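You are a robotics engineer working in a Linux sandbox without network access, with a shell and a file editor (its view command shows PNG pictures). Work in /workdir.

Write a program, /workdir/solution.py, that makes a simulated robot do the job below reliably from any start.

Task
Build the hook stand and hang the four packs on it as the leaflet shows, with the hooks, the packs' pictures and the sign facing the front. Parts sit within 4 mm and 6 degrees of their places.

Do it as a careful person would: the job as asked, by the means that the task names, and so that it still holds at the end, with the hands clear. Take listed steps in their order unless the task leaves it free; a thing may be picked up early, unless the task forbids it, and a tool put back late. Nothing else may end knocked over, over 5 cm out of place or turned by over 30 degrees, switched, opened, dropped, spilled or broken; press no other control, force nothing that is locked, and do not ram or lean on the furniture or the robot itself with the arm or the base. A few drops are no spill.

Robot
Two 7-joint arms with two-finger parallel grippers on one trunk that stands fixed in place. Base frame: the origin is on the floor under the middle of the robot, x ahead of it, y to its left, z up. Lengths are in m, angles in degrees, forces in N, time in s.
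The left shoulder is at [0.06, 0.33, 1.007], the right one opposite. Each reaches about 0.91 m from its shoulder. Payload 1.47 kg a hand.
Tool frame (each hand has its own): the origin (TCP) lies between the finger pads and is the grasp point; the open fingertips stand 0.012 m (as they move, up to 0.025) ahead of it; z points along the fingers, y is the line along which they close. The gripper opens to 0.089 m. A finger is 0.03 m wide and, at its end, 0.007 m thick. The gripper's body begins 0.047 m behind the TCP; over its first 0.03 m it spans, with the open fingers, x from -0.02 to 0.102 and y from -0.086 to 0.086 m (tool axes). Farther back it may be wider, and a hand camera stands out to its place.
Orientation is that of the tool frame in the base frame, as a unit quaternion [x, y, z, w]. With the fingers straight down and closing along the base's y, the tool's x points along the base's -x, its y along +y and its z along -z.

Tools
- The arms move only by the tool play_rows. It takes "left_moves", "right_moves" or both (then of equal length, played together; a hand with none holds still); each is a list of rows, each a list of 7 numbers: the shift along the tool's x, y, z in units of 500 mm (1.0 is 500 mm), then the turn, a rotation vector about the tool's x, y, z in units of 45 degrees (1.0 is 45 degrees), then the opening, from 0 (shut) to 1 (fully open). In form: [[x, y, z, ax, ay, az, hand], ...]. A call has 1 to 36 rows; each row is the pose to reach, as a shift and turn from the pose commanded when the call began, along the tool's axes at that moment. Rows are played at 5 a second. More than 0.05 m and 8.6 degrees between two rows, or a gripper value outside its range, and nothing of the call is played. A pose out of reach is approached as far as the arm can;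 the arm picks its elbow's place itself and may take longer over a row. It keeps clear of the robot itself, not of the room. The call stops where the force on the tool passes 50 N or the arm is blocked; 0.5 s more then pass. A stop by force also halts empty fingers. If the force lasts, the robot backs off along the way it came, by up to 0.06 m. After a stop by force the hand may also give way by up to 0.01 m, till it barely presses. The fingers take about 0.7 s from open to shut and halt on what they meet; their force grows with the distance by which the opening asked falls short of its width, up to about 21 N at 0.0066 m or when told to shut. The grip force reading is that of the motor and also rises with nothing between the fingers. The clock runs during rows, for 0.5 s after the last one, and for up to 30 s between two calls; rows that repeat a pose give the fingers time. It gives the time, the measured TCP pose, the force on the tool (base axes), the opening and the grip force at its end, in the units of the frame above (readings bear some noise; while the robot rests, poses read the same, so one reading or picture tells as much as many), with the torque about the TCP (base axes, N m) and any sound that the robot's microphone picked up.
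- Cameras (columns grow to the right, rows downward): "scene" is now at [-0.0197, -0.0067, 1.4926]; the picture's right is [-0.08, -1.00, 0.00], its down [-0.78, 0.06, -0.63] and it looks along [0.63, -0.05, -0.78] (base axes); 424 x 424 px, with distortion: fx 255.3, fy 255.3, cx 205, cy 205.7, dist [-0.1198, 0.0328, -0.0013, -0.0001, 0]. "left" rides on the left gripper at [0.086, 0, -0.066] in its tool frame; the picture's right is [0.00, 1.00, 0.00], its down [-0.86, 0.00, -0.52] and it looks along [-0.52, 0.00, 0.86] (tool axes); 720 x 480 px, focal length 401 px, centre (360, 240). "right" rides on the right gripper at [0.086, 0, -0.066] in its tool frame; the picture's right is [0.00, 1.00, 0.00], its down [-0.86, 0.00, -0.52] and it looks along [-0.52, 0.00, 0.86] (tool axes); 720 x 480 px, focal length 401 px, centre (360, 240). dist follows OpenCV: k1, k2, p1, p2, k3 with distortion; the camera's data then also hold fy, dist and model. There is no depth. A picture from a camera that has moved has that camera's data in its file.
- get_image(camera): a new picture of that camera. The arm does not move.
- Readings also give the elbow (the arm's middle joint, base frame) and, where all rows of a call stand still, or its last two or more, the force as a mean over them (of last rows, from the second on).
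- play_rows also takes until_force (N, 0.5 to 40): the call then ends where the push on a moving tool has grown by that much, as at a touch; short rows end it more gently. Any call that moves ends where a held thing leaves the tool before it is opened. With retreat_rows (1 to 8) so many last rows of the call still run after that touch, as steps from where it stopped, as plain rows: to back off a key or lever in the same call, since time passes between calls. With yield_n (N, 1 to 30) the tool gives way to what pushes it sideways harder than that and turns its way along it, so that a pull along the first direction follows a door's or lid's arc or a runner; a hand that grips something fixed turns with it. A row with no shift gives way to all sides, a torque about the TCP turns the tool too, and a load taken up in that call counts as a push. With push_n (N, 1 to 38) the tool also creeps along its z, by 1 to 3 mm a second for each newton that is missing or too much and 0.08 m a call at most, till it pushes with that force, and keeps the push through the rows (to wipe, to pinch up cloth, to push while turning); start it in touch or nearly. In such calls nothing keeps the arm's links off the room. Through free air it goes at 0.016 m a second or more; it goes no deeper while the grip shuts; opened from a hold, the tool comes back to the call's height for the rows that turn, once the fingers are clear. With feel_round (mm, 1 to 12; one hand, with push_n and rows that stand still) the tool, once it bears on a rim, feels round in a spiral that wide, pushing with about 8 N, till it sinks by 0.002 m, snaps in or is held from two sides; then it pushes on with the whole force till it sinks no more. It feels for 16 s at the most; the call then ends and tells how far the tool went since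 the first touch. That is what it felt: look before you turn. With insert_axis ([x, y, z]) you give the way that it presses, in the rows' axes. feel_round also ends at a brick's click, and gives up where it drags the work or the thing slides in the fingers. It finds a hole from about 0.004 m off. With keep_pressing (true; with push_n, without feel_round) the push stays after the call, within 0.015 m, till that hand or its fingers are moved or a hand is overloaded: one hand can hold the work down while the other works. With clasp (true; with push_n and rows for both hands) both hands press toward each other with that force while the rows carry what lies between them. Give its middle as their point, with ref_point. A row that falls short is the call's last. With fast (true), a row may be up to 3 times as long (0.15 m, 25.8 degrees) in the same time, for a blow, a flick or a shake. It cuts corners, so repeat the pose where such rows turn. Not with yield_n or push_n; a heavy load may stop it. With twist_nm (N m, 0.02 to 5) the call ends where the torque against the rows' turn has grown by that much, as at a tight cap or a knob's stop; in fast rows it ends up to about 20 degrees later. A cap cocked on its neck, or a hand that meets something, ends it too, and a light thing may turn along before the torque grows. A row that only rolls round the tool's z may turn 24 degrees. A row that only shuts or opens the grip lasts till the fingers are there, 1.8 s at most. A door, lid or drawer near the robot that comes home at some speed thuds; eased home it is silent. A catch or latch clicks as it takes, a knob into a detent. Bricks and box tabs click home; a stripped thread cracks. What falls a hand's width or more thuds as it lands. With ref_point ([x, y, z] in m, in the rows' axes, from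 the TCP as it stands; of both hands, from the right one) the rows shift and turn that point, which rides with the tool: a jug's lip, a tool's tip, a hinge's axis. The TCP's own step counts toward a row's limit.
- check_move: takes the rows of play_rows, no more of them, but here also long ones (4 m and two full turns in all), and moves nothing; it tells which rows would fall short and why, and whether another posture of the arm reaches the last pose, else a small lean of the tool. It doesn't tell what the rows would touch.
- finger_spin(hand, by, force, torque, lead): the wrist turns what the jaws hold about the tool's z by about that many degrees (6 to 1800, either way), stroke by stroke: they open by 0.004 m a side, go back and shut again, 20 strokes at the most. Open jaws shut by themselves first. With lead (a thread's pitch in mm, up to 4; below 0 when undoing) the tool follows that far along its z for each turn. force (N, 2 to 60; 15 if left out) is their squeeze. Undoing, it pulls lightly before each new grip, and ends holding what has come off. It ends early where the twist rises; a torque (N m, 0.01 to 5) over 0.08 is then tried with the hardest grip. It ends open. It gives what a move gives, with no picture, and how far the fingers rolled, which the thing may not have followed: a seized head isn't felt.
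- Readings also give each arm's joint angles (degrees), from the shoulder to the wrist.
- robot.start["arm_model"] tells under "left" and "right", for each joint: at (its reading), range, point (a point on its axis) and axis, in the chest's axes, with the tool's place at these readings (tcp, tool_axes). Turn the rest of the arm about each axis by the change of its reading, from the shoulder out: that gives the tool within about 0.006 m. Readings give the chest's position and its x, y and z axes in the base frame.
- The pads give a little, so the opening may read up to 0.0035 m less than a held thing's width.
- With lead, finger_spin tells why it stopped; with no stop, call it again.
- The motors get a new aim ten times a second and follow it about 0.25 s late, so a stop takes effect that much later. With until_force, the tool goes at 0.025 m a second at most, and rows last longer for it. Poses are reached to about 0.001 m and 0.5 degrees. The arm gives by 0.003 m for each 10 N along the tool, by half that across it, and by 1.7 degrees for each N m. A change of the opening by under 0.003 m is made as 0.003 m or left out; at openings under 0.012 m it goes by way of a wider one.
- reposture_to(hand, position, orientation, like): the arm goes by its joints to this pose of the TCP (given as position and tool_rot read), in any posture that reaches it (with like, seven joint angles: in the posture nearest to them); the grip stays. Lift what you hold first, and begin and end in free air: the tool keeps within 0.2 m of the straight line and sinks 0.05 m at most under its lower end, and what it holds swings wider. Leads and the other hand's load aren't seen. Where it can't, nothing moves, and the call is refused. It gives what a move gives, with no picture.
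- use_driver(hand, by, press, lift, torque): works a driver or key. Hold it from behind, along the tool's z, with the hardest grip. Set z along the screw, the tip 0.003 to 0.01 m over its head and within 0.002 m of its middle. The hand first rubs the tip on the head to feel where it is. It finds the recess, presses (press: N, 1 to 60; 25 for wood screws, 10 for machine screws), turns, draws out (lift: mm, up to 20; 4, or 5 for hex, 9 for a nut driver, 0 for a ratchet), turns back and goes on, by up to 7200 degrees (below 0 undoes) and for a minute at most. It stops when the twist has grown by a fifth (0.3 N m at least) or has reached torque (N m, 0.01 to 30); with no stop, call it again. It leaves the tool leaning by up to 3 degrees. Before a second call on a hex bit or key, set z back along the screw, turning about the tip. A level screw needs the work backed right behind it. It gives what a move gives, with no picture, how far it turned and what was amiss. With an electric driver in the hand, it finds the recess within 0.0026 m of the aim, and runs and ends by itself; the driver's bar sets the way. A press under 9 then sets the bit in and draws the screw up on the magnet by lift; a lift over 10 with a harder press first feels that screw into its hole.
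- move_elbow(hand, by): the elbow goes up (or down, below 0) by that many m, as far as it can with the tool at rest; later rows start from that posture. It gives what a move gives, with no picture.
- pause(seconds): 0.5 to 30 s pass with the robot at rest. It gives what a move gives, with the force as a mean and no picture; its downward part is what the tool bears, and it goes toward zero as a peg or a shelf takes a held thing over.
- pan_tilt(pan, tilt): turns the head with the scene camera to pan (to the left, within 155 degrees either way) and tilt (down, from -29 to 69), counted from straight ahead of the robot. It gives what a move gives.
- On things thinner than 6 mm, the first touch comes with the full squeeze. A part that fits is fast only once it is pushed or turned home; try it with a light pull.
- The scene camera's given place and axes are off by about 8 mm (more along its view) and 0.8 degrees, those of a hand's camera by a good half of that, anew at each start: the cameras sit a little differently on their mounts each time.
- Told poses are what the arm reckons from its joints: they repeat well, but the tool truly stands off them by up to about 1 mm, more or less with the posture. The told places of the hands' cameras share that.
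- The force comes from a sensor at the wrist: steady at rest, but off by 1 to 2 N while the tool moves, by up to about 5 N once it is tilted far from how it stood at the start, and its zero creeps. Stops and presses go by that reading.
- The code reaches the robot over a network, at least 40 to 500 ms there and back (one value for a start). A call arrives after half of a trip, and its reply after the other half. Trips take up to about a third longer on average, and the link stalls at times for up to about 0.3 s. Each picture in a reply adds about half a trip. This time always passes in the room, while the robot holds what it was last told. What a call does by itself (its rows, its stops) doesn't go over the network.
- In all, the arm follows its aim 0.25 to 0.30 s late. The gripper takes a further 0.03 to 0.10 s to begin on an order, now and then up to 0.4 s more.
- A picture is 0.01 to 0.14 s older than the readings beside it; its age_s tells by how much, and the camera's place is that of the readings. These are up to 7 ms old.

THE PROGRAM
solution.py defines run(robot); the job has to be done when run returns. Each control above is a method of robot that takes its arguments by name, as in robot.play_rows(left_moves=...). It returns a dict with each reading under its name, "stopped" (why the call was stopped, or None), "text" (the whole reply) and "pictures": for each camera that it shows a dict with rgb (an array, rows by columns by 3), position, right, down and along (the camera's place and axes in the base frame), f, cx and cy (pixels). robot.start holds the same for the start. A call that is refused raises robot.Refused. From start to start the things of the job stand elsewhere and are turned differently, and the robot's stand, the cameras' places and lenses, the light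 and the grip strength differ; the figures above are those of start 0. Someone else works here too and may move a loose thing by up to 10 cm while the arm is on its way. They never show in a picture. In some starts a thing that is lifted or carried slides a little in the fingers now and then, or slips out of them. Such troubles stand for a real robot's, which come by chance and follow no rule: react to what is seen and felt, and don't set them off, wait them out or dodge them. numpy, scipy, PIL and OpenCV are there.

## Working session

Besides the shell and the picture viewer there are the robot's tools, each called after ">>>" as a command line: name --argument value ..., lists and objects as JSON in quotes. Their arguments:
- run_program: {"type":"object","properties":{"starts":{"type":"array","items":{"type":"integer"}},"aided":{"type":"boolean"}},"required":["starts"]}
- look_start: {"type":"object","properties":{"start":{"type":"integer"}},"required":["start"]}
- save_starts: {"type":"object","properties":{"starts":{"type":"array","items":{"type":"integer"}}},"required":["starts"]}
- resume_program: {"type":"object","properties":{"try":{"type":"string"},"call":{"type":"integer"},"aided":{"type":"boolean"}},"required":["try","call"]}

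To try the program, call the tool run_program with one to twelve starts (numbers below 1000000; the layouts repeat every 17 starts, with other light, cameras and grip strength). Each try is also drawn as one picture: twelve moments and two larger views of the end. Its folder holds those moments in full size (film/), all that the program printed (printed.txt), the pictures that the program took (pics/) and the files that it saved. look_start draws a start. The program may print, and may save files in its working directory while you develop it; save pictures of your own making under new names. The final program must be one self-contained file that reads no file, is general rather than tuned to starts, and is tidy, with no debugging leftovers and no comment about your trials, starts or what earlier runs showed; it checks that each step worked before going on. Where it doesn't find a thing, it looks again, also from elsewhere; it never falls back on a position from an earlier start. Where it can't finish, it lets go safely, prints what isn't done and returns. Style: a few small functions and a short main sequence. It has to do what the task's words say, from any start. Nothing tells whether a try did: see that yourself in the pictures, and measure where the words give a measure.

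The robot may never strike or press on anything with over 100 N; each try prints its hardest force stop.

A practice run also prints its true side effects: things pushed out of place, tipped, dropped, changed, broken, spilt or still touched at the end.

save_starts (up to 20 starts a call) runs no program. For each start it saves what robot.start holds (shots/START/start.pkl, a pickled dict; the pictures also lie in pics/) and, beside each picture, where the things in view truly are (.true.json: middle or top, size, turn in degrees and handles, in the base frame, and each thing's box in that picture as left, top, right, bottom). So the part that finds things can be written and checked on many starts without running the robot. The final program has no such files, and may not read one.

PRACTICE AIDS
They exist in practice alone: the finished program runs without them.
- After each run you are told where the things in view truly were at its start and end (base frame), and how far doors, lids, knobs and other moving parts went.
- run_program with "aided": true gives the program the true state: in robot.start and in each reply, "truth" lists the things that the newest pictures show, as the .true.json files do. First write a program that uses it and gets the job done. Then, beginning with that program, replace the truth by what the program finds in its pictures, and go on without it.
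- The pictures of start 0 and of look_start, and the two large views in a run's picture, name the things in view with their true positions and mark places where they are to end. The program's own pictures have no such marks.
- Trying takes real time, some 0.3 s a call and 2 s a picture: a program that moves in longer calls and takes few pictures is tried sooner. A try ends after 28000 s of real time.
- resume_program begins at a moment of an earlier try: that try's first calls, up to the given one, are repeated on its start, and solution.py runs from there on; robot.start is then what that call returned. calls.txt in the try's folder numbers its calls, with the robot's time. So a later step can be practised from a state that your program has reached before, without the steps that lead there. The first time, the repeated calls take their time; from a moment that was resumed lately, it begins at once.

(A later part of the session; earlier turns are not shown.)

```bash
cd /workdir && cat src/4*.py src/5*.py
```

```text
FOREARM = as_boxes([(-60, 360, -95, 95, -60, 60)])
WRIST = as_boxes([(-55, 55, -55, 55, -300, -190)])
LEVERS = np.array([0.7, 0.6, 0.5, 0.4, 0.3, 0.3, 0.2])
NOTHING = np.zeros((0, 3))
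SPARE = 0.014
TIGHT = 0.0015

Plan = namedtuple('Plan', 'cost arm grasp seat twin')


def gap(boxes, frame, points=NOTHING, caution=1):
    """How far the boxes, placed at frame, are from the table and, divided by caution, from the points; up to 5 cm."""
    local, near = apply(inv(frame), points), 0.05 * caution
    for axis in (2, 1, 0):
        local = local[(local[:, axis] > boxes[:, axis].min() - near) & (local[:, axis] < boxes[:, axis].max() + near)]
    lowest = (boxes * frame[2, :3, None]).min(2).sum(1).min() + frame[2, 3]
    return min(lowest - TABLE, box_distance(boxes, local).min(initial=near) / caution)


def hand_fits(tools, width, points=NOTHING):
    """Whether the hand, shut or just open, can come along these tool poses to the last one, and leave it backward."""
    opened, last = hand_boxes(width + SPARE), tools[-1]
    return (last[2, 2] < 0.1 and gap(hand_boxes(width), last) > TIGHT
            and all(gap(opened, tool, points) > TIGHT for tool in (*tools[::-1], last @ shift(z=-STAND_OFF / 2)))
            and gap(opened, last @ shift(z=-STAND_OFF), points) > 0.008)


def limb(arm, joints):
    """The boxes of the wrist and the forearm, so posed, each set with its frame."""
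    tool, places, axes = arm.forward(joints)
    along = axes[4] * arm.outward
    return [(WRIST, tool), (FOREARM, pose(np.c_[along, axes[5], np.cross(along, axes[5])], places[4]))]


def halo(arm, joints):
    """Points round the hand and the arm, so posed, with room to spare."""
    (_, tool), _ = links = limb(arm, joints)
    return np.vstack([apply(frame, box_skin(box + (-0.04, 0.04), 0.025))
                      for boxes, frame in [(hand_boxes(arm.width), tool), *links] for box in boxes])


def can_work(arm, tools, width, points):
    """Whether the hand and the arm fit along these tool poses and reach them in one posture."""
    if not hand_fits(tools, width, points):
        return False
    joints = None
    for tool in (tools[-1] @ shift(z=-STAND_OFF), *tools):
        before, joints = joints, arm.solve(tool)
        if joints is None or (before is not None and abs(joints - before).max() > 0.8):
            return False
        if min(gap(boxes, frame, points) for boxes, frame in limb(arm, joints)) < 0.012:
            return False
    return True


class Bench:
    """The arms and the things, and how an arm gets about among them."""

    def __init__(self, robot):
        self.arms = Arm(robot, 'left'), Arm(robot, 'right')
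        self.leaflet, self.base, self.board = Part('leaflet', LEAFLET), Part('base', BASE), Part('board', BOARD)
        self.bar, self.sign = Part('cross bar', BAR), Part('sign', SIGN)
        self.posts = [Part(f'post {k + 1}', POST) for k in range(2)]
        self.hooks = [Part(f'hook {k + 1}', HOOK) for k in range(4)]
        self.packs = [Part(f'{colour} pack', pack_shape(colour)) for colour in PACKS]
        self.todo = [*self.posts, self.bar, *self.hooks, *self.packs, self.sign]
        self.parts = [self.base, self.board, *self.todo, self.leaflet]
        self.just_located, self.random = False, np.random.default_rng(0)

    def other(self, arm):
        return self.arms[arm is self.arms[0]]

    def load(self, arm):
        return [part for part in self.parts if part.holder is arm]

    def stand(self):
        """The base and what it bears."""
        return [part for part in self.parts if self.base in (part, part.support)]

    def nearer(self, point):
        """The free arm that is nearer to the point."""
        return min(self.arms, key=lambda arm: norm(arm.points[0] - point) + 9 * len(self.load(arm)))

    def skins(self, *but):
        """Points on all things but these."""
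        return np.vstack([NOTHING] + [apply(part.world, part.shape.skin) for part in self.parts
                                      if part.pose is not None and part not in but])

    def obstacles(self, arm):
        other = self.other(arm)
        return np.vstack([self.skins(*self.load(arm)), halo(other, other.joints)])

    def room(self, arm, joints, points):
        """How far the arm, so posed, and its load, which may droop, are from the points and the table."""
        (_, tool), _ = links = limb(arm, joints)
        loads = [gap(part.shape.boxes, tool @ part.pose, points, 1 + 25 * part.overhang) for part in self.load(arm)]
        return min(loads + [gap(boxes, frame, points) for boxes, frame in [(hand_boxes(arm.width), tool), *links]])

    def is_clear(self, arm, points, margin, start, end):
        """Whether a swing keeps the margin from the points, or is nearer only while it leaves or nears a tight end."""
        length = abs(end - start) @ LEVERS + 1e-6
        first, last = (self.room(arm, joints, points) - 0.003 for joints in (start, end))
        done = 0
        while done < length:
            room = self.room(arm, start + (end - start) * done / length, points)
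            if room < min(margin, first + 0.05 * done, last + 0.05 * (length - done)):
                return False
            done += max(room, 0.008)
        return True

    def route(self, arm, joints):
        """Postures that lead to the given one. Ways grow up and back from both ends till two can be joined."""
        points, random = self.obstacles(arm), self.random
        outs, ins = [[arm.joints]], [[joints]]
        for count in range(300):
            margin = np.interp(count, (40, 150), (0.025, 0.012))
            is_clear = partial(self.is_clear, arm, points, margin)
            if is_clear(outs[-1][-1], ins[-1][-1]):
                path = outs[-1] + ins[-1][::-1]
                for k in range(len(path) - 2, 0, -1):
                    if is_clear(path[k - 1], path[k + 1]):
                        del path[k]
                return path[1:]
            for ways in (outs, ins):
                tools = np.array([arm.forward(way[-1])[0] for way in ways])
                toward = random.normal(tools[0, :3, 3] + (-0.05, 0, 0.25), min(0.02 * count, 0.3)) - tools[:, :3, 3]
                k = norm(toward, axis=1).argmin()
                via = arm.solve(shift(*0.05 * toward[k] / norm(toward[k])) @ tools[k], ways[k][-1])
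                least = min(0.6 * margin, self.room(arm, ways[k][-1], points) + MM)
                if via is not None and self.room(arm, via, points) > least and is_clear(ways[k][-1], via):
                    ways.append(ways[k] + [via])
        raise Trouble(f'the {arm.side} arm has no clear way')

    def go(self, arm, goal):
        joints = arm.solve(goal)
        if joints is None:
            raise Trouble(f'the {arm.side} arm does not reach')
        if not arm.is_at(goal):
            for posture in self.route(arm, joints):
                arm.swing(posture)

    def park(self, arm):
        self.go(arm, arm.rest)

    def set_jaws(self, arm, opening):
        """Opens or shuts an empty hand, which is parked first if its fingers would touch something."""
        points = self.skins()
        if min(gap(hand_boxes(width), arm.tool, points) for width in np.linspace(arm.width, opening, 8)) < 0.004:
            self.park(arm)
        arm.grip(opening)

    def make_way(self, arm):
        if not self.load(self.other(arm)):
            self.park(self.other(arm))

    def travel(self, arm, goal):
        self.make_way(arm)
        self.go(arm, goal)

    def on_table(self, points, margin=0.03):
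        """Which points are within the table, which stands in front of the leaflet."""
        local = apply(inv(self.leaflet.pose), points)
        return (abs(local[..., 0]) < 0.69 - margin) & (abs(local[..., 1] + 0.255) < 0.355 - margin)

    def plan(self, part, seats):
        """The handiest way to carry the part to one of the seats, which are all level alike; None if there is none."""
        start, points = part.world, self.skins(part)
        arms = [part.holder] if part.holder else self.arms
        grasps = [part.grasp._replace(tool=inv(part.pose))] if part.holder else [
            grasp for grasp in part.shape.grasps if (grasp.is_square or not part.support)
            and hand_fits([start @ grasp.entry], grasp.width)]
        grasps = list(filter(seats[0].admits, grasps))
        if not grasps:
            return None
        tools, entries, _, costs, _ = map(np.array, zip(*grasps))
        goals = list(product(seats, part.shape.twins))
        picks, puts = start @ entries, np.array([seat.at(0) @ twin @ tools for seat, twin in goals])
        hovers = np.array([seat.at(seat.hover) @ twin @ tools for seat, twin in goals])
        costs = costs + [[seat.cost] for seat, _ in goals] - 0.04 * (picks[..., :3, 0] * puts[..., :3, 0]).sum(-1)
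        totals = np.array([costs + arm.strain(picks) * (not part.holder)
                           + np.maximum(arm.strain(hovers), arm.strain(puts)) for arm in arms])

        @lru_cache(maxsize=None)
        def can_pick(a, g):
            return part.holder or can_work(arms[a], [part.freed @ entries[g], picks[g]], grasps[g].width, points)

        for _ in range(4000):
            a, s, g = np.unravel_index(totals.argmin(), totals.shape)
            if totals[a, s, g] > HOPELESS:
                break
            if not can_pick(a, g):
                totals[a, :, g] = np.inf
            elif can_work(arms[a], [hovers[s, g], puts[s, g]], grasps[g].width - 0.004, points):
                return Plan(totals[a, s, g], arms[a], grasps[g], *goals[s])
            totals[a, s, g] = np.inf
        return None

    def inspect(self, arm, point, distance, suits=lambda sight: True):
        """A picture of the point from the handiest line of sight that suits; None if the camera gets to none."""
        self.make_way(arm)
        points, options = self.obstacles(arm), []
        aim = apply(arm.mount, distance * np.array([0, -0.1, 1]))
        for yaw, pitch in product(range(0, 360, 20), (-20, 0, 20, 40)):
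            tool = aimed(point, yaw, pitch) @ shift(*-aim)
            if suits((point - (tool @ arm.mount)[:3, 3]) / distance):
                options.append((arm.strain(tool) + 0.002 * apart(tool, arm.tool)[1], tool))
        for _, tool in sorted(options, key=lambda option: option[0]):
            joints = arm.solve(tool)
            if joints is not None and self.room(arm, joints, points) > 0.025:
                self.travel(arm, tool)
                return arm.look(self.parts)
        return None

    def look_about(self, arm, point, distance, steep=0.0):
        """Pictures of the point, each from another side."""
        sights = []
        while view := self.inspect(arm, point, distance, lambda sight: sight[2] < -steep and all(
                norm(sight - before) > 0.6 for before in sights)):
            sights.append((point - view.camera[:3, 3]) / distance)
            yield view


# ---------------------------------------------------------------- finding the things

SEEN, SURE = 0.45, 0.6
LOOKOUTS = (((0.40, 0.22, 1.12), 10, 0), ((0.50, 0.04, 1.05), 90, 0),
            ((0.64, 0.12, 1.05), 180, -25), ((0.55, 0.25, 1.05), -90, 0))


def look_round(bench, arm, aside=0.0):
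    """Pictures from above all things, on the arm's side of the table."""
    views = []
    for (x, y, z), yaw, pitch in LOOKOUTS:
        bench.travel(arm, aimed((x, (y + aside) * arm.outward, z), yaw * arm.outward, pitch))
        views.append(arm.look(bench.parts))
    return views


def find_upright(part, views, together=True):
    """Searches the pictures for a thing that stands on the table, those with most of its colour first."""
    best = 0, None
    for view in sorted(views, key=lambda view: -view.colours[int(part.shape.spots[0, 6])].sum()):
        others = [other for other in views if together and other is not view]
        score = search(part, [*others, view], [shift(z=TABLE)], around((0.62, 0), (0.35, 0.75)))
        best = max(best, (score, part.pose), key=lambda found: found[0])
        if score > SURE:
            break
    part.pose = best[1]
    return best[0] > SEEN


def sight_pads(arm, views):
    """Finds how the camera sits on the hand from where it sees the pads; gives the slack for later fits."""
    pads, found = Part('pads', PADS, np.eye(4), arm), []
    slack = {pads: FIXED, arm: MOUNTED}
    for offset in product((0, 0.008, -0.008), repeat=3):
        arm.mount = arm.told_mount @ shift(*offset)
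        fit(slack, views, FAR)
        unlikely = np.dot(apart(arm.mount, arm.told_mount), (3, 0.1))
        found.append((agreement(pads, views, len(views)) - unlikely, arm.mount))
    arm.mount = best_first(found)[0][1]
    return slack


def survey(bench):
    """Finds all things, and how each camera sits on its hand."""
    views, slack = [], {}
    for arm in bench.arms:
        views += look_round(bench, arm)
        arm.grey = np.median(views[-2].image[:300], axis=(0, 1))
        slack.update(sight_pads(arm, views[-4:]))
    for part in (bench.base, bench.board, bench.sign, bench.bar, *bench.packs):
        if not find_upright(part, views, part is not bench.base):
            views += [view for arm in bench.arms for view in look_round(bench, arm, 0.2)]
            if not find_upright(part, views[-8:], False):
                raise Lost(f'the {part.name} is not to be seen')
        slack[part] = ON_TABLE
        fit(slack, views, FAR if part is bench.base else NEAR)
    fit({**slack, **dict.fromkeys(views, SWAYING)}, views, MEDIUM)
    for part in (bench.sign, *bench.packs):
        best_fit(part, views, UNMOVED, [part.pose, part.pose @ turn('z', 180)])
    stock = [shift(x, 0.06, 0.012) for x in (0.045, -0.045)] \
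        + [shift(x, -0.015, 0.05) @ SAG for x in (0.072, 0.024, -0.024, -0.072)]
    for part, place in zip(bench.posts + bench.hooks, stock):
        part.pose, part.support = place, bench.board


def find_leaflet(bench, arm):
    for y in (-0.1, 0.1, -0.3):
        bench.travel(arm, aimed((0.52, y, 1.08), 5, 40))
        view = arm.look(bench.parts)
        if search(bench.leaflet, [view], [shift(z=TABLE) @ turn('z', -90)], around((0.95, y), (0.25, 0.4)), 12) > 0.5:
            return view
        bench.leaflet.pose = None
    raise Lost('the leaflet is not to be seen')


def read_leaflet(bench):
    """The packs from left to right, as the leaflet's view from above shows them."""
    arm, leaflet = bench.arms[1], bench.leaflet
    first = find_leaflet(bench, arm)
    marks = MM * np.array([[on_leaflet(152.5 + 0.3 * seat + right, up)
                            for right, up in product(range(-7, 8), range(-92, -81))] for seat in SEATS])
    for distance in (0.3, 0.38):
        aim = apply(arm.mount, np.array([0, 0, distance]))
        bench.travel(arm, aimed(apply(leaflet.pose, marks.mean((0, 1))), 5, 35) @ shift(*-aim))
        view = arm.look(bench.parts)
        fit({leaflet: ON_TABLE}, [first, view], (12, 8, 5, 3))
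        rows, columns, _ = view.lookup(apply(view.carrier(leaflet) @ leaflet.pose, marks))
        shares = np.array([view.colours[int(pack.shape.spots[0, 6]), rows, columns].mean(1) for pack in bench.packs])
        order = max(permutations(range(4)), key=lambda order: shares[order, range(4)].sum())
        if (shares[order, range(4)] > 0.05).sum() >= 3:
            return [bench.packs[k] for k in order]
    raise Trouble('the leaflet cannot be read')


def turn_about(part, views):
    """Turns a part with a printed front back to front if the pictures show it so; tells whether they do."""
    before, score = part.pose, agreement(part, views)
    part.pose = before @ turn('z', 180)
    if not part.shape.has_back or agreement(part, views) < score + 0.15:
        part.pose = before
    return part.pose is not before


def refit(part, views):
    """Brings the pose of a part at rest up to date; tells whether the pictures show it there.

    A larger correction has to be borne out by a good share of its edges.
    """
    before = part.pose
    tight, loose = (SEATED, SEATED) if part.support else (UNMOVED, FALLEN if part.holder else ON_TABLE)
    best = 0, before
    for slack, radii, share, enough in (tight, NEAR, 0, SEEN), (loose, NEAR, 0.12, SURE), (loose, FAR, 0.12, SURE):
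        if views and best[0] < 0.8:
            part.pose = before
            fit({part: slack}, views, radii)
            if (score := agreement(part, views, share)) > max(enough, best[0] + 0.1):
                best = score, part.pose
    part.pose = best[1]
    return best[0] > 0 and not turn_about(part, views)


def slips(part, directions):
    """Poses of a held part: as it was gripped, slid on between the pads in one of the directions, or turned."""
    slides = [shift(*way * direction @ part.holder.tool[:3, :3] * (1, 0, 1))
              for way, direction in product(np.arange(0, 0.03, 0.002), directions)]
    turns = [nudge(np.radians([0, 0, 0, 0, sense * angle, 0]), about)
             for angle, sense in product(np.arange(2, 15 + 500 * part.overhang, 2.5), (1, -1))
             for about in (pivot(part), apply(part.pose, part.shape.middle))]
    return [inv(part.grasp.tool), *(slides + turns) @ part.pose]


def track(part, views, directions):
    """Brings the pose of a held part up to date, taking a slip only on good evidence; tells whether it is seen."""
    before = part.pose
    share = 0.8 * sum(len(view.model_edges(part, view.parts)[0]) for view in views) / len(part.shape.edges)
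    best = best_fit(part, views, GRIPPED if views[0].arm is part.holder else SLID, [before]), part.pose
    if best[0] < 0.85:
        best = max(best, (best_fit(part, views, SLID, [before], share), part.pose), key=itemgetter(0))
    while best[0] < 0.85 and (score := best_fit(part, views, SLID, slips(part, directions), share)) > best[0] + 0.1:
        best = score, part.pose
    part.pose = best[1] if best[0] > SEEN else before
    return best[0] > SEEN


def close_views(bench, part, count=2):
    """Pictures of the part from different sides, as near as the camera gets."""
    views = chain.from_iterable(bench.look_about(bench.nearer(part.middle), part.middle, off + 0.6 * part.shape.size)
                                for off in (0.15, 0.25))
    return [aligned(view, [other for other in others(part, view) if not other.holder and other.support is not part])
            for view in islice(views, count)]


def check_perch(bench, hook, views):
    """Sees whether the hook has landed on a rib, with more pictures unless the given ones rule it out."""
    seated = hook.pose
    in_doubt = agreement(hook, views) < best_fit(hook, views, SEATED, seated @ PERCHES) + 0.05
    hook.pose = seated
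    if in_doubt:
        best_fit(hook, views + close_views(bench, hook), SEATED, [seated, *seated @ PERCHES])


def look_closely(bench, part, expected=()):
    """How well near pictures show the part at one of the expected poses, or lying about where it is thought to be.

    Bare metal has no colour to tell it from other things' edges, so it counts less where it is not expected.
    """
    views = close_views(bench, part)
    if not views:
        return 0
    near, lies = part.middle, part.shape.lies
    found = [(best_fit(part, views, FALLEN if len(lies) > 1 else ON_TABLE, expected or [part.pose], 0.5), part.pose)]
    if found[0][0] < 0.8 and near[2] < TABLE + 0.12:
        found.append((search(part, views[::-1], lies, around(near, 0.03 + part.shape.size / 2)), part.pose))
    score, part.pose = max(found, key=itemgetter(0))
    if len(lies) > 1 and not any(np.less(part.misfit(where), (0.008, 12)).all() for where in expected):
        if 0.3 < score < 0.8 and (score := rock(part, views, 0.66)) > 0.55:
            score = rock(part, close_views(bench, part, 4) or views, 1)
        score -= 0.17 * part.shape.is_bare
    for borne in bench.parts:
        if borne.support is part and score > SEEN:
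            refit(borne, views)
    return score


def wide_views(bench, near):
    """Pictures of the table round a place, each thrice over, and then of all of it."""
    arm = bench.nearer(near)
    for view in islice(bench.look_about(arm, np.array([*near[:2], TABLE]), 0.42, 0.8), 2):
        yield from [view] * 3
    for arm, aside in product((arm, bench.other(arm)), (0, 0.2)):
        yield from look_round(bench, arm, aside)


def landings(bench, part, height):
    """Poses at or just below the part's last one, which was that high, in which something would bear it."""
    before, points = part.world, bench.skins(part)
    poses = [shift(z=-fall) @ before for fall in np.arange(0, np.clip(height, MM, 0.12), 0.003)]
    if part.support:
        poses += between(before @ inv(part.freed) @ before, part.freed, 0.003)
    if part.support and part.shape is HOOK:
        poses += list(before @ PERCHES)
    return [where for where in poses if gap(part.shape.boxes, where, points) < 0.006]


def locate(bench, part):
    """Finds the part again: about where it was or just below, else nearby, else anywhere on the table."""
    def untried(places):
        return bench.on_table(places, 0) & (sum(around(place, 0.05)(places) for place in tried[-3:]) == 0)

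    before, support, near, tried = part.world, part.support, part.middle, []
    height = apply(before, part.shape.skin)[:, 2].min() - TABLE
    expected = landings(bench, part, height)
    for arm in bench.arms:
        if not bench.load(arm):
            bench.set_jaws(arm, OPEN)
    part.settle(before if expected else shift(z=-height) @ before)
    best = look_closely(bench, part, expected), part.pose
    views, second_looks = wide_views(bench, near), 2
    while best[0] < SURE and second_looks and (view := next(views, None)):
        second_looks -= best[0] > SEEN
        if search(part, [view], part.shape.rests if part.shape.is_bare else part.shape.lies, untried) > 0.35:
            tried.append(apply(part.pose, part.shape.spots[0, :3]))
            if (score := look_closely(bench, part)) > max(best[0] + 0.05 * (best[0] > SEEN), SEEN):
                best = score, part.pose
    part.pose = best[1]
    if best[0] < SEEN:
        part.settle(before, support)
        raise Lost(f'the {part.name} is not to be seen')
```

```bash
cd /workdir && cat src/6*.py
```

```text
# ---------------------------------------------------------------- taking and putting

class Seat:
    """Where a part goes. where() gives the pose in which to let go of it, from its supports as last seen.

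    out: the way till it is free of them. raised: how much higher it travels along that way.
    press: how far to push it down beyond. engaged: how near it has to be before it is let go. All these in mm.
    sag: how it settles then. leeway: how shallow or slanted a grasp will do.
    """

    def __init__(self, where, out, supports=(), hover=25, raised=0, press=2, engaged=4, sag=np.eye(4), cost=0,
                 leeway=np.inf):
        self.where, self.supports, self.sag, self.cost, self.leeway = where, supports, sag, cost, leeway
        self.axis, self.raised, self.pressed = np.array(out) / norm(out), shift(z=raised * MM), shift(z=-press * MM)
        self.depth, self.hover, self.engaged = norm(out) * MM, (norm(out) + hover) * MM, engaged * MM

    def at(self, out):
        return self.raised @ self.where() @ shift(*self.axis * out)

    def admits(self, grasp):
        tool = self.at(0) @ grasp.tool
        return grasp.cost + 3 * lean(tool) < self.leeway and hand_fits([tool], grasp.width - 0.004)

    def holds(self, part, within):
        return not part.holder and np.less(part.misfit(self.where() @ self.sag), (within, 2000 * within)).all()


def on_table(where, cost=0):
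    return Seat(lambda: where, (0, 0, 15), press=1.5, cost=cost)


def has_hold(arm, grasp):
    return -0.002 < arm.width - grasp.width < 0.003


def reach_for(bench, arm, part, grasp):
    """Shuts the fingers on the part, after a look at whether it is still there."""
    bench.set_jaws(arm, grasp.width + SPARE)
    bench.travel(arm, part.world @ grasp.entry @ shift(z=-STAND_OFF))
    if not refit(part, [arm.look(bench.parts)]):
        raise Trouble(f'the {part.name} is not where it was')
    if part.shape is HOOK and part.support:
        part.pose = part.pose @ inv(SAG)  # Gripped as it leans, it would bind on its rail.
    arm.slide(part.world @ grasp.entry @ shift(z=0.01 - STAND_OFF))
    if arm.slide(part.world @ grasp.entry, until_force=5):
        arm.grip(grasp.width - part.shape.squeeze)
    if not has_hold(arm, grasp):
        arm.grip(grasp.width + SPARE)
        arm.back_off()
        raise Trouble(f'the fingers did not get hold of the {part.name}')


def sidestep(bench, part):
    """The small level shift after which a part, just gripped, rises past the things beside and over it."""
    def room(aside):
        way = [shift(*aside * share) for share in (0.5, 1)] + [shift(*aside, z) for z in np.arange(0.003, 0.05, 0.003)]
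        return sum(min(box_distance(boxes, apply(inv(step @ frame), points)).min(initial=1), 0.003)
                   for step in way for boxes, frame in solids) - 0.2 * norm(aside)

    solids = (part.shape.boxes, part.world), (hand_boxes(part.holder.width), part.holder.tool)
    points = bench.skins(part)
    points = points[around(part.middle, part.shape.size)(points)]
    return shift(*max(4 * MM * np.array(list(product(range(-4, 5), repeat=2))), key=room))


def take(bench, arm, part, grasp):
    reach_for(bench, arm, part, grasp)
    if part.holder:
        let_go(part.holder, part)
    before, support, gripped = part.world, part.support, arm.aim
    lift, off = part.freed @ inv(before), inv(arm.tool) @ before @ grasp.entry
    part.pose = shift(off[0, 3], 0, off[2, 3]) @ turn('y', np.degrees(rotvec(off)[1])) @ inv(grasp.tool)
    part.holder, part.grasp, part.support = arm, grasp, None
    if not support:
        arm.slide(shift(z=MM) @ sidestep(bench, part) @ gripped, step=0.004, until_force=4)
    arm.slide(lift @ arm.aim, until_force=10)
    check_hold(part)
    if support and part.shape is HOOK and arm.weigh() > 1.3:
        arm.slide(gripped, until_force=6)
        let_go(arm, part)
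        part.settle(before, support)
        raise Trouble(f'the {part.name} sticks on its rail')


def check_hold(part):
    if not has_hold(part.holder, part.grasp):
        raise Trouble(f'the {part.name} has slipped out of the fingers')


def confirm(bench, view):
    """Objects if the picture should show the stand plainly and does not, unless closer looks have just found it."""
    hits = [hit for part in bench.stand() for hit in edge_hits(part, view)]
    if not bench.just_located and len(hits) > 80 and np.mean(hits) < 0.4:
        raise Trouble('the stand is not where it was')


def side_view(bench, part, seat):
    """A picture of the held part and the stand by the other hand's camera, in a list; empty if there is none."""
    arm, closing = bench.other(part.holder), part.holder.tool[:3, 1]
    view = None if arm.is_at(arm.rest) else arm.look(bench.parts)
    for distance in (0.34, 0.42, 0.5):
        view = view or bench.inspect(arm, apply(seat.at(seat.depth), part.shape.middle), distance,
                                     lambda sight: abs(sight @ closing) > 0.5)
    return [aligned(view, bench.stand())] if view else []


def watch(bench, part, seat, pushed=False):
    """Sees where the seat is and how the part sits in the fingers, where a push may also have shifted it."""
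    own = [part.holder.look(bench.parts)]
    check_hold(part)
    for support in seat.supports:
        refit(support, own)
    side = side_view(bench, part, seat) if part.shape.is_long else []
    for view in own + side if seat.supports and not pushed else ():
        confirm(bench, view)
    return track(part, side + own * (part.shape is POST) or own, [DOWN] + [seat.where()[:3, :3] @ seat.axis] * pushed)


def let_go(arm, part):
    part.settle(part.world)
    arm.grip(arm.width + 0.011)
    arm.back_off()


def insert(bench, part, seat, twin):
    """Lines the part up by sight and eases it home; where it catches, it is drawn back and tried a little aside."""
    def tool(where, aside=(0, 0)):
        return where @ shift(*aside) @ twin @ inv(part.pose)

    arm = part.holder
    for aside in 0.8 * MM * np.array([(0, 0), (0, 0), (0, 1), (0, -1), (1, 0), (-1, 0)]):
        for out in (0.004, 0.002):
            if not watch(bench, part, seat):
                raise Trouble(f'the {part.name} has slid too far in the fingers')
            arm.slide(tool(seat.at(seat.depth + out), aside), until_force=8)
        home = tool(seat.at(0), aside)
        play({arm: between(arm.aim, home, 0.003) + between(home, tool(seat.pressed @ seat.where(), aside), 0.003)},
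             until_force=5)
        watch(bench, part, seat, pushed=True)
        if part.misfit(seat.where())[0] < seat.engaged:
            return
        arm.slide(tool(seat.at(seat.depth + 0.01)), until_force=10)
    raise Trouble(f'the {part.name} does not go home')


def carry(bench, part, plan):
    """Takes the part, unless it is held already, puts it on the plan's seat and sees where it came to rest."""
    _, arm, grasp, seat, twin = plan
    if not part.holder:
        for post in (post for post in bench.posts if post in seat.supports):
            refit(post, list(islice(bench.look_about(arm, apply(post.world, np.array([0, 0, 0.19])), 0.17), 2)))
        take(bench, arm, part, grasp)
    bench.travel(arm, seat.at(seat.hover) @ twin @ inv(part.pose))
    if seat.supports:
        try:
            insert(bench, part, seat, twin)
        except Trouble:
            if has_hold(arm, grasp):
                arm.slide(seat.at(seat.hover) @ twin @ inv(part.pose), until_force=10)
            raise
    else:
        if not part.shape.is_long:
            watch(bench, part, seat)
        arm.slide(seat.pressed @ seat.where() @ twin @ inv(part.pose), step=0.003, until_force=4)
        check_hold(part)
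    let_go(arm, part)
    part.settle(seat.where() @ seat.sag @ twin, bench.base if seat.supports else None)
    views = [arm.look(bench.parts)]
    if (part.shape is HOOK and not seat.supports) or not refit(part, views):
        locate(bench, part)
    elif part.shape is HOOK:
        check_perch(bench, part, views)


def free_places(bench, part, rest, keep_out):
    """Poses in which the part can rest clear of all else on the table, and how clear."""
    points = np.vstack([bench.skins(part, bench.leaflet), *keep_out])[:, :2]
    taken = cKDTree(np.unique(np.round(points / 0.008), axis=0) * 0.008)
    middle = bench.leaflet.pose[:2, 3] - apply(rest, part.shape.middle)[:2]
    places = np.array([shift(*middle + spot) @ turn('z', yaw) @ rest for yaw in range(0, 360, 30)
                       for spot in product(np.arange(-0.58, -0.19, 0.025), np.arange(-0.64, 0.65, 0.04))])
    skin = part.shape.skin[::1 + len(part.shape.skin) // 100]
    skins = skin @ places[:, :3, :3].transpose(0, 2, 1) + places[:, None, :3, 3]
    clear = taken.query(skins[..., :2])[0].min(1) * bench.on_table(skins).all(1)
    return places[clear > 0.04], clear[clear > 0.04]


def onward_costs(bench, part, seat, grasps):
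    """By rest, arm and grasp: the cost of getting the part to its seat, setting it down on the way where need be."""
    def direct(arm, grasp):
        ways = [ends @ twin @ grasp.tool for twin in part.shape.twins if seat.admits(grasp)]
        return min((arm.strain(way[1]) for way in ways if can_work(arm, way, grasp.width - 0.004, points)),
                   default=np.inf)

    points, ends = bench.skins(part), np.array([seat.at(seat.hover), seat.at(0)])
    held = np.array([[direct(arm, grasp) for grasp in grasps] for arm in bench.arms])
    usable = np.array([[grasp.cost + lean(rest @ grasp.tool) if hand_fits([rest @ grasp.tool], grasp.width) else np.inf
                        for grasp in grasps] for rest in part.shape.stops])
    for _ in part.shape.rests:
        lying = (usable + held.min(0)).min(1, keepdims=True)
        held = np.minimum(held, 1 + (usable + lying).min(0))
    return usable[:, None] + held


def relay(bench, part, seat, keep_out=()):
    """A plan to set the part down on the table, so turned that it is easiest to take on to its seat."""
    grasps = [grasp for grasp in part.shape.grasps if grasp.is_square]
    stops = zip(part.shape.stops, onward_costs(bench, part, seat, grasps))
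    best = np.inf, None
    for rest, onward in sorted(stops, key=lambda stop: stop[1].min()):
        places, clear = free_places(bench, part, rest, keep_out)
        if 2 * onward.min() < best[0] and len(places):
            handiest = np.argwhere(onward < onward.min() + 1.5)
            costs = np.min([onward[a, g] + bench.arms[a].strain(places @ grasps[g].tool) for a, g in handiest], 0)
            costs += onward.min() + norm(places[:, :3, 3] - part.middle, axis=1) + 8 * np.maximum(0.09 - clear, 0)
            plan = bench.plan(part, [on_table(places[k], costs[k] - costs.min()) for k in np.argsort(costs)[:500]])
            if plan and plan.cost + costs.min() < best[0]:
                best = plan.cost + costs.min(), plan
    if not best[1]:
        raise NoGrasp(f'no grasp takes the {part.name} toward its place')
    return best[1]


def meeting(bench, part):
    """A plan to hold the part out in the air, and the grasp by which the other hand can take it there."""
    options, things = [], bench.skins(part)
    for height, yaw, tilt in product((0.95, 1.1), range(0, 360, 45), (0, 45, -45)):
        where = shift(0.45, 0, height) @ turn('z', yaw) @ turn('x', tilt)
        if gap(part.shape.boxes, where, things, 3) > 0.04 and (plan := bench.plan(part, [on_table(where)])):
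            taker = bench.other(plan.arm)
            points = np.vstack([things, halo(plan.arm, plan.arm.solve(where @ plan.grasp.tool))])
            options += [(plan.cost + lean(grasp.tool) + taker.strain(where @ grasp.tool), plan, taker, grasp, points)
                        for grasp in part.shape.grasps if not grasp.cost]
    for _, plan, taker, grasp, points in sorted(options, key=itemgetter(0)):
        tool = plan.seat.where() @ grasp.tool
        if can_work(taker, [shift(z=0.05) @ tool, tool], grasp.width, points):
            return plan, grasp
    raise NoGrasp(f'the hands find no way to pass the {part.name} between them')


def hand_over(bench, part):
    """Lifts a part however it lies, and passes it to the other hand for a proper grasp."""
    for _ in range(3):
        plan, grasp = meeting(bench, part)
        if not part.holder:
            take(bench, plan.arm, part, plan.grasp)
        bench.travel(plan.arm, plan.seat.where() @ inv(part.pose))
        if watch(bench, part, plan.seat) and part.misfit(plan.seat.where())[1] < 6:
            return take(bench, bench.other(plan.arm), part, grasp)
    raise Trouble(f'the {part.name} keeps turning in the fingers')


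def sweeps(bench, part, first_course):
    """Gains and level shifts that take the part through free space toward the arms or away from other things."""
    skin, points = apply(part.world, part.shape.skin[::1 + len(part.shape.skin) // 200]), bench.skins(part)
    flat, lengths = (1, 1, 0.15), np.arange(0, 0.16, 0.005)
    taken = cKDTree(points[points[:, 2] > skin[:, 2].min() + 0.004] * flat)
    for course in range(first_course, first_course + 360, 20):
        moves = np.outer(lengths, turn('z', course)[:3, 0])
        clear = taken.query((skin + moves[:, None]) * flat)[0].min(1) * bench.on_table(part.middle + moves, 0.06)
        is_free = np.minimum.accumulate(clear > np.minimum(0.008, 0.15 * lengths - 0.003))
        reach = np.min([norm(part.middle + moves - arm.points[0], axis=1) for arm in bench.arms], 0)
        ease = 2 * np.minimum(clear, 0.05) - np.maximum(reach, 0.55)
        yield from ((ease[k] - ease[0], moves[k]) for k in (6, 12, 20, 30) if is_free[k] and ease[k] > ease[0] + 0.005)


def strokes(bench, part, moves):
    """Arms and tool poses by which shut fingers would push the part by one of the moves, or else one of its ends."""
    skin, tips = apply(part.world, part.shape.skin), hand_boxes(0)[[0, 4]]
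    balance = apply(part.world, part.shape.balance)
    ends = apply(part.world, np.linspace(part.shape.skin.min(0), part.shape.skin.max(0), 9)[[1, -2]])
    turns = [aimed((0, 0, 0), yaw, pitch) @ turn('z', roll)
             for yaw, pitch, roll in product(range(0, 360, 30), (0, 20, 35, 50, 65), range(0, 360, 90))]
    turns = [shift(z=max(skin[:, 2].min() - TABLE, 0) + 0.003 - gap(tips, tool)) @ tool for tool in turns]
    for point, move in product((balance, *ends), moves):
        ahead, tools = move / norm(move), shift(*point[:2]) @ turns
        strains = np.array([arm.strain(tools) + arm.strain(shift(*move) @ tools) for arm in bench.arms])
        for a, k in zip(*np.unravel_index(strains.argsort(None)[:(strains < HOPELESS).sum()], strains.shape)):
            backs = (shift(*-back * ahead) @ tools[k] for back in np.arange(0.02, 0.2, 0.01))
            start = next((tool for tool in backs if gap(hand_boxes(SPARE), tool, skin) > TIGHT), None)
            if start is not None and hand_fits([start], 0, skin):
                yield bench.arms[a], [start, *between(start, shift(*move + 0.012 * ahead) @ start, 0.02)]


def rake(bench, part, count):
    """Pushes a thing that no grasp gets at toward open ground, on another course at each count."""
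    points = bench.skins(part)
    for arm, way in strokes(bench, part, [move for _, move in best_first(sweeps(bench, part, 7 * count))]):
        if all(can_work(arm, way[::step], 0, points) for step in (-1, 1)):
            bench.set_jaws(arm, 0)
            bench.travel(arm, way[0] @ shift(z=-STAND_OFF))
            if arm.slide(way[0], until_force=4):
                arm.slide(way[-1], step=0.005, until_force=6)
                part.pose = shift(*(arm.tool - way[0])[:2, 3]) @ part.pose
            arm.back_off()
            bench.park(arm)
            return


def recover(bench, part):
    """Takes stock after a trouble: the part may have been dropped, and it or the base may have been moved."""
    arm = part.holder
    if arm and not has_hold(arm, part.grasp):
        part.settle(part.world)
        arm.back_off()
    elif arm:
        bench.park(bench.other(arm))
        bench.park(arm)
    for thing in dict.fromkeys((part.support or bench.base, part)):
        if not thing.holder:
            locate(bench, thing)


def persist(bench, part, attempt):
    """Repeats attempt(count) till it tells of success."""
    last = None
    for count in range(14):
        try:
            if isinstance(last, NoGrasp) and not (part.holder or part.support):
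                rake(bench, part, count)
            if last:
                recover(bench, part)
            bench.just_located = bool(last)
            if attempt(count):
                return
            last = None
        except Trouble as trouble:
            print(f'Trying again: {trouble}.')
            last = trouble
    raise Trouble(f'the {part.name} could not be put in its place')


def place(bench, part, seat):
    """Gets the part to its seat; the more often it is seen there, the more of a misfit is put down to the cameras."""
    limits = chain((3, 3.5, 4, 5), repeat(6))

    def attempt(count):
        if not part.holder and part.misfit(seat.at(0))[0] < 0.035:
            part.settle(part.world, bench.base)
            if seat.holds(part, next(limits) * MM):
                return True
        if part is bench.sign and part.world[2, 2] < 0.5:
            hand_over(bench, part)
        direct = not (part.holder and count % 3 == 2) and bench.plan(part, [seat])
        carry(bench, part, direct or relay(bench, part, seat))
        return False

    persist(bench, part, attempt)
```

```bash
cd /workdir && cat src/7*.py; cat dev/drymove.py
```

```text
# ---------------------------------------------------------------- bringing the base within reach

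def heading(direction):
    return turn('z', np.degrees(np.arctan2(direction[1], direction[0])))


def towed(start, x, goal):
    """The base's poses while its socket at x is drawn straight to the goal and its other end trails."""
    socket, tail = np.array([x, 0.03, 0]), np.array([-x, 0, 0])
    way = [start]
    for point in np.linspace(apply(start, socket), (*goal[:2], TABLE), 9)[1:]:
        way.append(shift(*point) @ heading(point - apply(way[-1], tail)) @ heading(socket - tail).T @ shift(*-socket))
    return way


def outer_reaches(bench):
    """For the stand's outer posts, hooks and packs: each arm's cost of fetching it, and the choice of tool poses."""
    reaches = []
    for part, x, y, z, handover in ((bench.posts[0], 135, 30, 60, 3), (bench.hooks[0], 99, 30, 220, 3),
                                    (bench.packs[0], 99, -55, 90, 0.7)):
        fetches = [(arm, handover * (arm is not bench.nearer(part.middle))) for arm in bench.arms]
        tools = [grasp.tool for grasp in part.shape.grasps
                 if not grasp.cost and not (part.shape.hangs and grasp.tool[1, 2] < -0.1)]
        reaches += [(fetches, shift(side * x * MM, y * MM, z * MM) @ tools) for side in (1, -1)]
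    return reaches


def remoteness(reaches, where):
    """How hard it is to build on the base there, or a little farther off."""
    return sum(min(cost + arm.strain(shift(x=0.02) @ where @ tools).min() for arm, cost in fetches) ** 2
               for fetches, tools in reaches)


def tow_grasp(bench, x, way, points):
    options = [(arm.strain(way[0] @ grasp.tool) + arm.strain(way[-1] @ grasp.tool), arm, grasp)
               for arm, grasp in product(bench.arms, BASE.grasps)
               if grasp.tool[0, 3] * x > 0 and grasp.tool[2, 2] < -0.6 and not grasp.cost]
    for _, arm, grasp in sorted(options, key=itemgetter(0))[:12]:
        if all(can_work(arm, way[::step] @ grasp.tool, grasp.width, points) for step in (2, -2)):
            return arm, grasp
    return None


def tow_plans(start):
    """Ways to walk the base to other places by one socket after the other; each leg is a socket's x and a way."""
    for back, aside, yaw, x in product(np.arange(0, 0.26, 0.03), np.arange(-0.12, 0.13, 0.04),
                                       (0, 20, -20, 40, -40), (0.135, -0.135)):
        goal = shift(-back, aside) @ start @ turn('z', yaw)
        first, second = apply(goal, np.array([(x, 0.03, 0), (-x, 0.03, 0)]))
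        halfway = (first + apply(start, np.array([x, 0.03, 0]))) / 2
        for targets in ([first], [first, second], [halfway, second, first]):
            legs = []
            for socket, target in zip((x, -x, x), targets):
                legs.append((socket, towed(legs[-1][1][-1] if legs else start, socket, target)))
            yield legs


def in_the_way(part, legs, margin):
    points = apply(part.pose, part.shape.skin[::5]) * (1, 1, 0) + (0, 0, TABLE)
    gaps = [box_distance(BASE.boxes[:1], apply(inv(where), points)).min() for _, way in legs for where in way[::2]]
    return min(gaps) < min(0.02, gaps[0] - 0.003) or gaps[-1] < margin


def plan_towing(bench):
    """The legs that bring the base within reach with least ado, and the things to be set aside for them."""
    reaches = outer_reaches(bench)
    best = remoteness(reaches, bench.base.pose) - 0.3, [], []
    plans = [(remoteness(reaches, legs[-1][1][-1]) + sum(0.15 + apart(way[0], way[-1])[0] for _, way in legs), legs)
             for legs in (tow_plans(bench.base.pose) if best[0] > 0.2 else ())]
    for cost, legs in sorted(plans, key=itemgetter(0)):
        if cost >= best[0]:
            break
        if bench.on_table(apply(legs[-1][1][-1], BASE.skin)).all() and not in_the_way(bench.board, legs, 0.03):
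            things = [part for part in (bench.sign, bench.bar, *bench.packs) if in_the_way(part, legs, 0.04)]
            points = bench.skins(bench.base, *things)
            if cost + 0.4 * len(things) < best[0] and all(tow_grasp(bench, *leg, points) for leg in legs):
                best = cost + 0.4 * len(things), legs, things
    return best[1:]


def tow(bench, x, goal):
    base = bench.base
    hold = tow_grasp(bench, x, towed(base.pose, x, goal), bench.skins(base))
    if not hold:
        raise Trouble('no hand gets at the socket')
    arm, grasp = hold
    reach_for(bench, arm, base, grasp)
    held = inv(base.pose) @ arm.aim
    way = towed(base.pose, x, goal) @ held
    play({arm: [tool for a, b in zip(way, way[1:]) for tool in between(a, b, 0.01)][:36]}, until_force=25)
    reached = arm.tool @ inv(held)
    base.pose = shift(*reached[:2, 3], TABLE) @ heading(reached[:3, 0])
    let_go(arm, base)
    locate(bench, base)


def set_aside(bench, part, legs):
    swept = [apply(where, BASE.skin) for _, way in legs for where in way[::2]]

    def attempt(_):
        if part.holder or in_the_way(part, legs, 0.03):
            carry(bench, part, relay(bench, part, on_table(legs[-1][1][-1] @ shift(0, 0.03, 0.2)), swept))
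        return not in_the_way(part, legs, 0.03)

    persist(bench, part, attempt)


def bring_base(bench):
    """Draws the base nearer if the arms could not build on it where it is."""
    def attempt(count):
        legs, things = plan_towing(bench)
        for part in things:
            set_aside(bench, part, legs)
        for x, way in legs:
            tow(bench, x, apply(way[-1], np.array([x, 0.03, 0])))
        return not legs or count > 2

    persist(bench, bench.base, attempt)


# ---------------------------------------------------------------- the job

# Posts and sleeves are drawn forward (mm) as they sink: with no play left behind them, the packs tip them less.
def in_socket(bench, x, drawn=0.7):
    return Seat(lambda: bench.base.pose @ shift(x, 0.03 - drawn * MM, 0.008), (0, drawn, 42), [bench.base], engaged=25)


def on_pins(bench, height, drawn):
    def where():
        a, b = sorted((apply(post.pose, np.array([0, 0, 0.2])) for post in bench.posts), key=itemgetter(0))
        return bench.base.pose @ shift(*(a + b)[:2] / 2, height * MM) @ heading(b - a) @ shift(y=-drawn * MM)
    return Seat(where, (0, drawn, 210 - height), bench.posts, hover=35, sag=shift(y=(drawn - 0.7) * MM))


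def on_bar(bench, x):
    def where():
        bar = max(bench.bar.pose @ BAR.twins, key=lambda bar: bar[0, 0])
        return bench.base.pose @ shift(*apply(bar, np.array([x, 0, 21]) * MM)) @ heading(bar[:3, 0])
    return Seat(where, (0, 0, 20), [bench.base, bench.bar], sag=SAG, leeway=1.45)


def on_hook(bench, hook):
    def where():
        x, _, z = apply(hook.pose, ROD.mean(0) * MM)
        return bench.base.pose @ shift(x, -0.007, z - 0.088)
    return Seat(where, (0, -33, 1.3), [bench.base, hook], raised=3.5, press=-1)


def build(bench, parts, seats):
    """One step of the leaflet: each part to its seat, the handiest first."""
    todo = dict(zip(parts, seats))
    while todo:
        plans = {part: bench.plan(part, [seat]) for part, seat in todo.items()}
        part = min(plans, key=lambda part: plans[part].cost if plans[part] else np.inf)
        place(bench, part, todo.pop(part))
        bench.todo.remove(part)


def rehang(bench, packs, seats):
    """Looks the stand over, and hangs up again any pack that has come off."""
    views = close_views(bench, bench.bar)
    bench.todo = [pack for pack in packs if not refit(pack, views)]
    for pack in bench.todo:
        locate(bench, pack)
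    fallen = {pack: seat for pack, seat in zip(packs, seats) if pack.misfit(seat.where())[0] > 0.04}
    bench.todo = list(fallen)
    build(bench, fallen, fallen.values())


def set_down(bench, part):
    """Lowers a held part onto a free place, however it sits in the fingers, and lets go."""
    arm = part.holder
    rest = max(part.shape.rests, key=lambda rest: rest[2, :3] @ part.world[2, :3])
    places, clear = free_places(bench, part, rest, ())
    tools = shift(z=0.06) @ places @ inv(part.pose)
    bench.travel(arm, tools[np.argmin(arm.strain(tools) - 20 * np.minimum(clear, 0.12))])
    arm.slide(shift(z=-0.08) @ arm.aim, step=0.003, until_force=4)
    let_go(arm, part)


def stand_clear(bench):
    """Sets down whatever is still held and takes the hands away."""
    steps = [partial(set_down, bench, part) for part in bench.parts if part.holder]
    for step in steps + [partial(bench.park, arm) for arm in bench.arms]:
        try:
            step()
        except Trouble as trouble:
            print(f'The hands may not be clear: {trouble}.')


def run(robot):
    bench = Bench(robot)
    try:
        survey(bench)
        packs, pegs = read_leaflet(bench), [on_hook(bench, hook) for hook in bench.hooks]
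        bring_base(bench)
        build(bench, bench.posts, [in_socket(bench, x) for x in (0.135, -0.135)])
        build(bench, [bench.bar], [on_pins(bench, 168, drawn=2.2)])
        build(bench, bench.hooks, [on_bar(bench, x) for x in SEATS])
        build(bench, packs, pegs)
        build(bench, [bench.sign], [on_pins(bench, 190, drawn=0.3)])
        rehang(bench, packs, pegs)
    except (Trouble, Lost, robot.Refused) as trouble:
        print(f'Stopped: {trouble}. Not done: {", ".join(part.name for part in bench.todo)}.')
    stand_clear(bench)
import os; os.environ['STOP']='0'
exec(open('/workdir/dev/dry.py').read().split("if __name__")[0])
def print(*a): LOG.append(' ['+a[0].replace('Trying again: ','')[:14]+']')
_rake=rake
def rake(b,p,c):
    o=p.pose; G=[]; _s=Arm.slide
    def slide(a,g,**k): G.append(g); return _s(a,g,**k)
    Arm.slide=slide
    try: _rake(b,p,c)
    finally: Arm.slide=_s
    d=p.pose[:2,3]-o[:2,3]; LOG.append(' RAKE%.0f'%(1000*norm(d)))
    if norm(d)>0:
        T=o; f=G[0][:2,3]+.02*d/norm(d); r2=(p.shape.size/3.5)**2
        for _ in range(20):
            c=apply(T,p.shape.balance); r=f-c[:2]; q=np.array([-r[1],r[0]]); F=np.linalg.solve(np.eye(2)+np.outer(q,q)/r2,d/20)
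            T=nudge(np.r_[F,0,0,0,q@F/r2],c)@T; f=f+d/20
        p.pose=T
def save(b): return [(p.pose,p.holder,p.support) for p in b.parts],[(a.joints,a.tool,a.aim,a.width,a.opening) for a in b.arms]
def load(b,S):
    for p,s in zip(b.parts,S[0]): p.pose,p.holder,p.support=s
    for a,s in zip(b.arms,S[1]): a.joints,a.tool,a.aim,a.width,a.opening=s
_persist=persist; DONE=set(); BUSY=[]
def persist(b,p,attempt):
    if not BUSY and p.name not in DONE and p.name in TR and any(k in p.name for k in KINDS):
        DONE.add(p.name); S=save(b); BUSY.append(1); n=bad=0; f=sys._getframe(1); caller=f.f_code.co_name; args=[f.f_locals[v] for v in f.f_code.co_varnames[:f.f_code.co_argcount]]
        for d,a in [(.1,a) for a in range(0,360,30)]+[(.055,a) for a in range(15,360,60)]:
            T=shift(*d*turn('z',a)[:2,0])@p.pose; sk=apply(T,p.shape.skin)
            if not(b.on_table(sk,.01).all() and all(box_distance(q.shape.boxes,apply(inv(q.world),sk)).min()>.012 for q in b.parts if q is not p)): continue
            p.pose=T; LOG.clear(); t=time.time(); n+=1
            try:
                if not(caller=='place' and b.plan(p,[args[2]])): globals()[caller](*args)
                res='ok' if p is not b.base or remoteness(B[1],p.pose)<3 else 'FAIL remote %.1f'%remoteness(B[1],p.pose)
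            except Exception as e: res='FAIL '+str(e)[14:50]
            if res!='ok' or '[' in ''.join(LOG): _p(i,p.name,d,a,np.int32(T[:2,3]*1000),''.join(LOG).replace('.','').replace('sss','').replace(' [no grasp takes]','')[:110],res,'%.0fs'%(time.time()-t),flush=True)
            bad+=res!='ok'; load(b,S)
        _p(i,p.name,'TOTAL',bad,n,flush=True); BUSY.clear()
        if all(k in DONE for k in TR if any(q in k for q in KINDS)): raise StopIteration
    _persist(b,p,attempt)
KINDS=sys.argv[1].split(',')
for i in map(int,sys.argv[2:]):
    r=R(); r.start=pickle.load(open(f'/workdir/shots/{i}/start.pkl','rb')); TR=truth(i); DONE.clear()
    try: run(r)
    except StopIteration: pass
```

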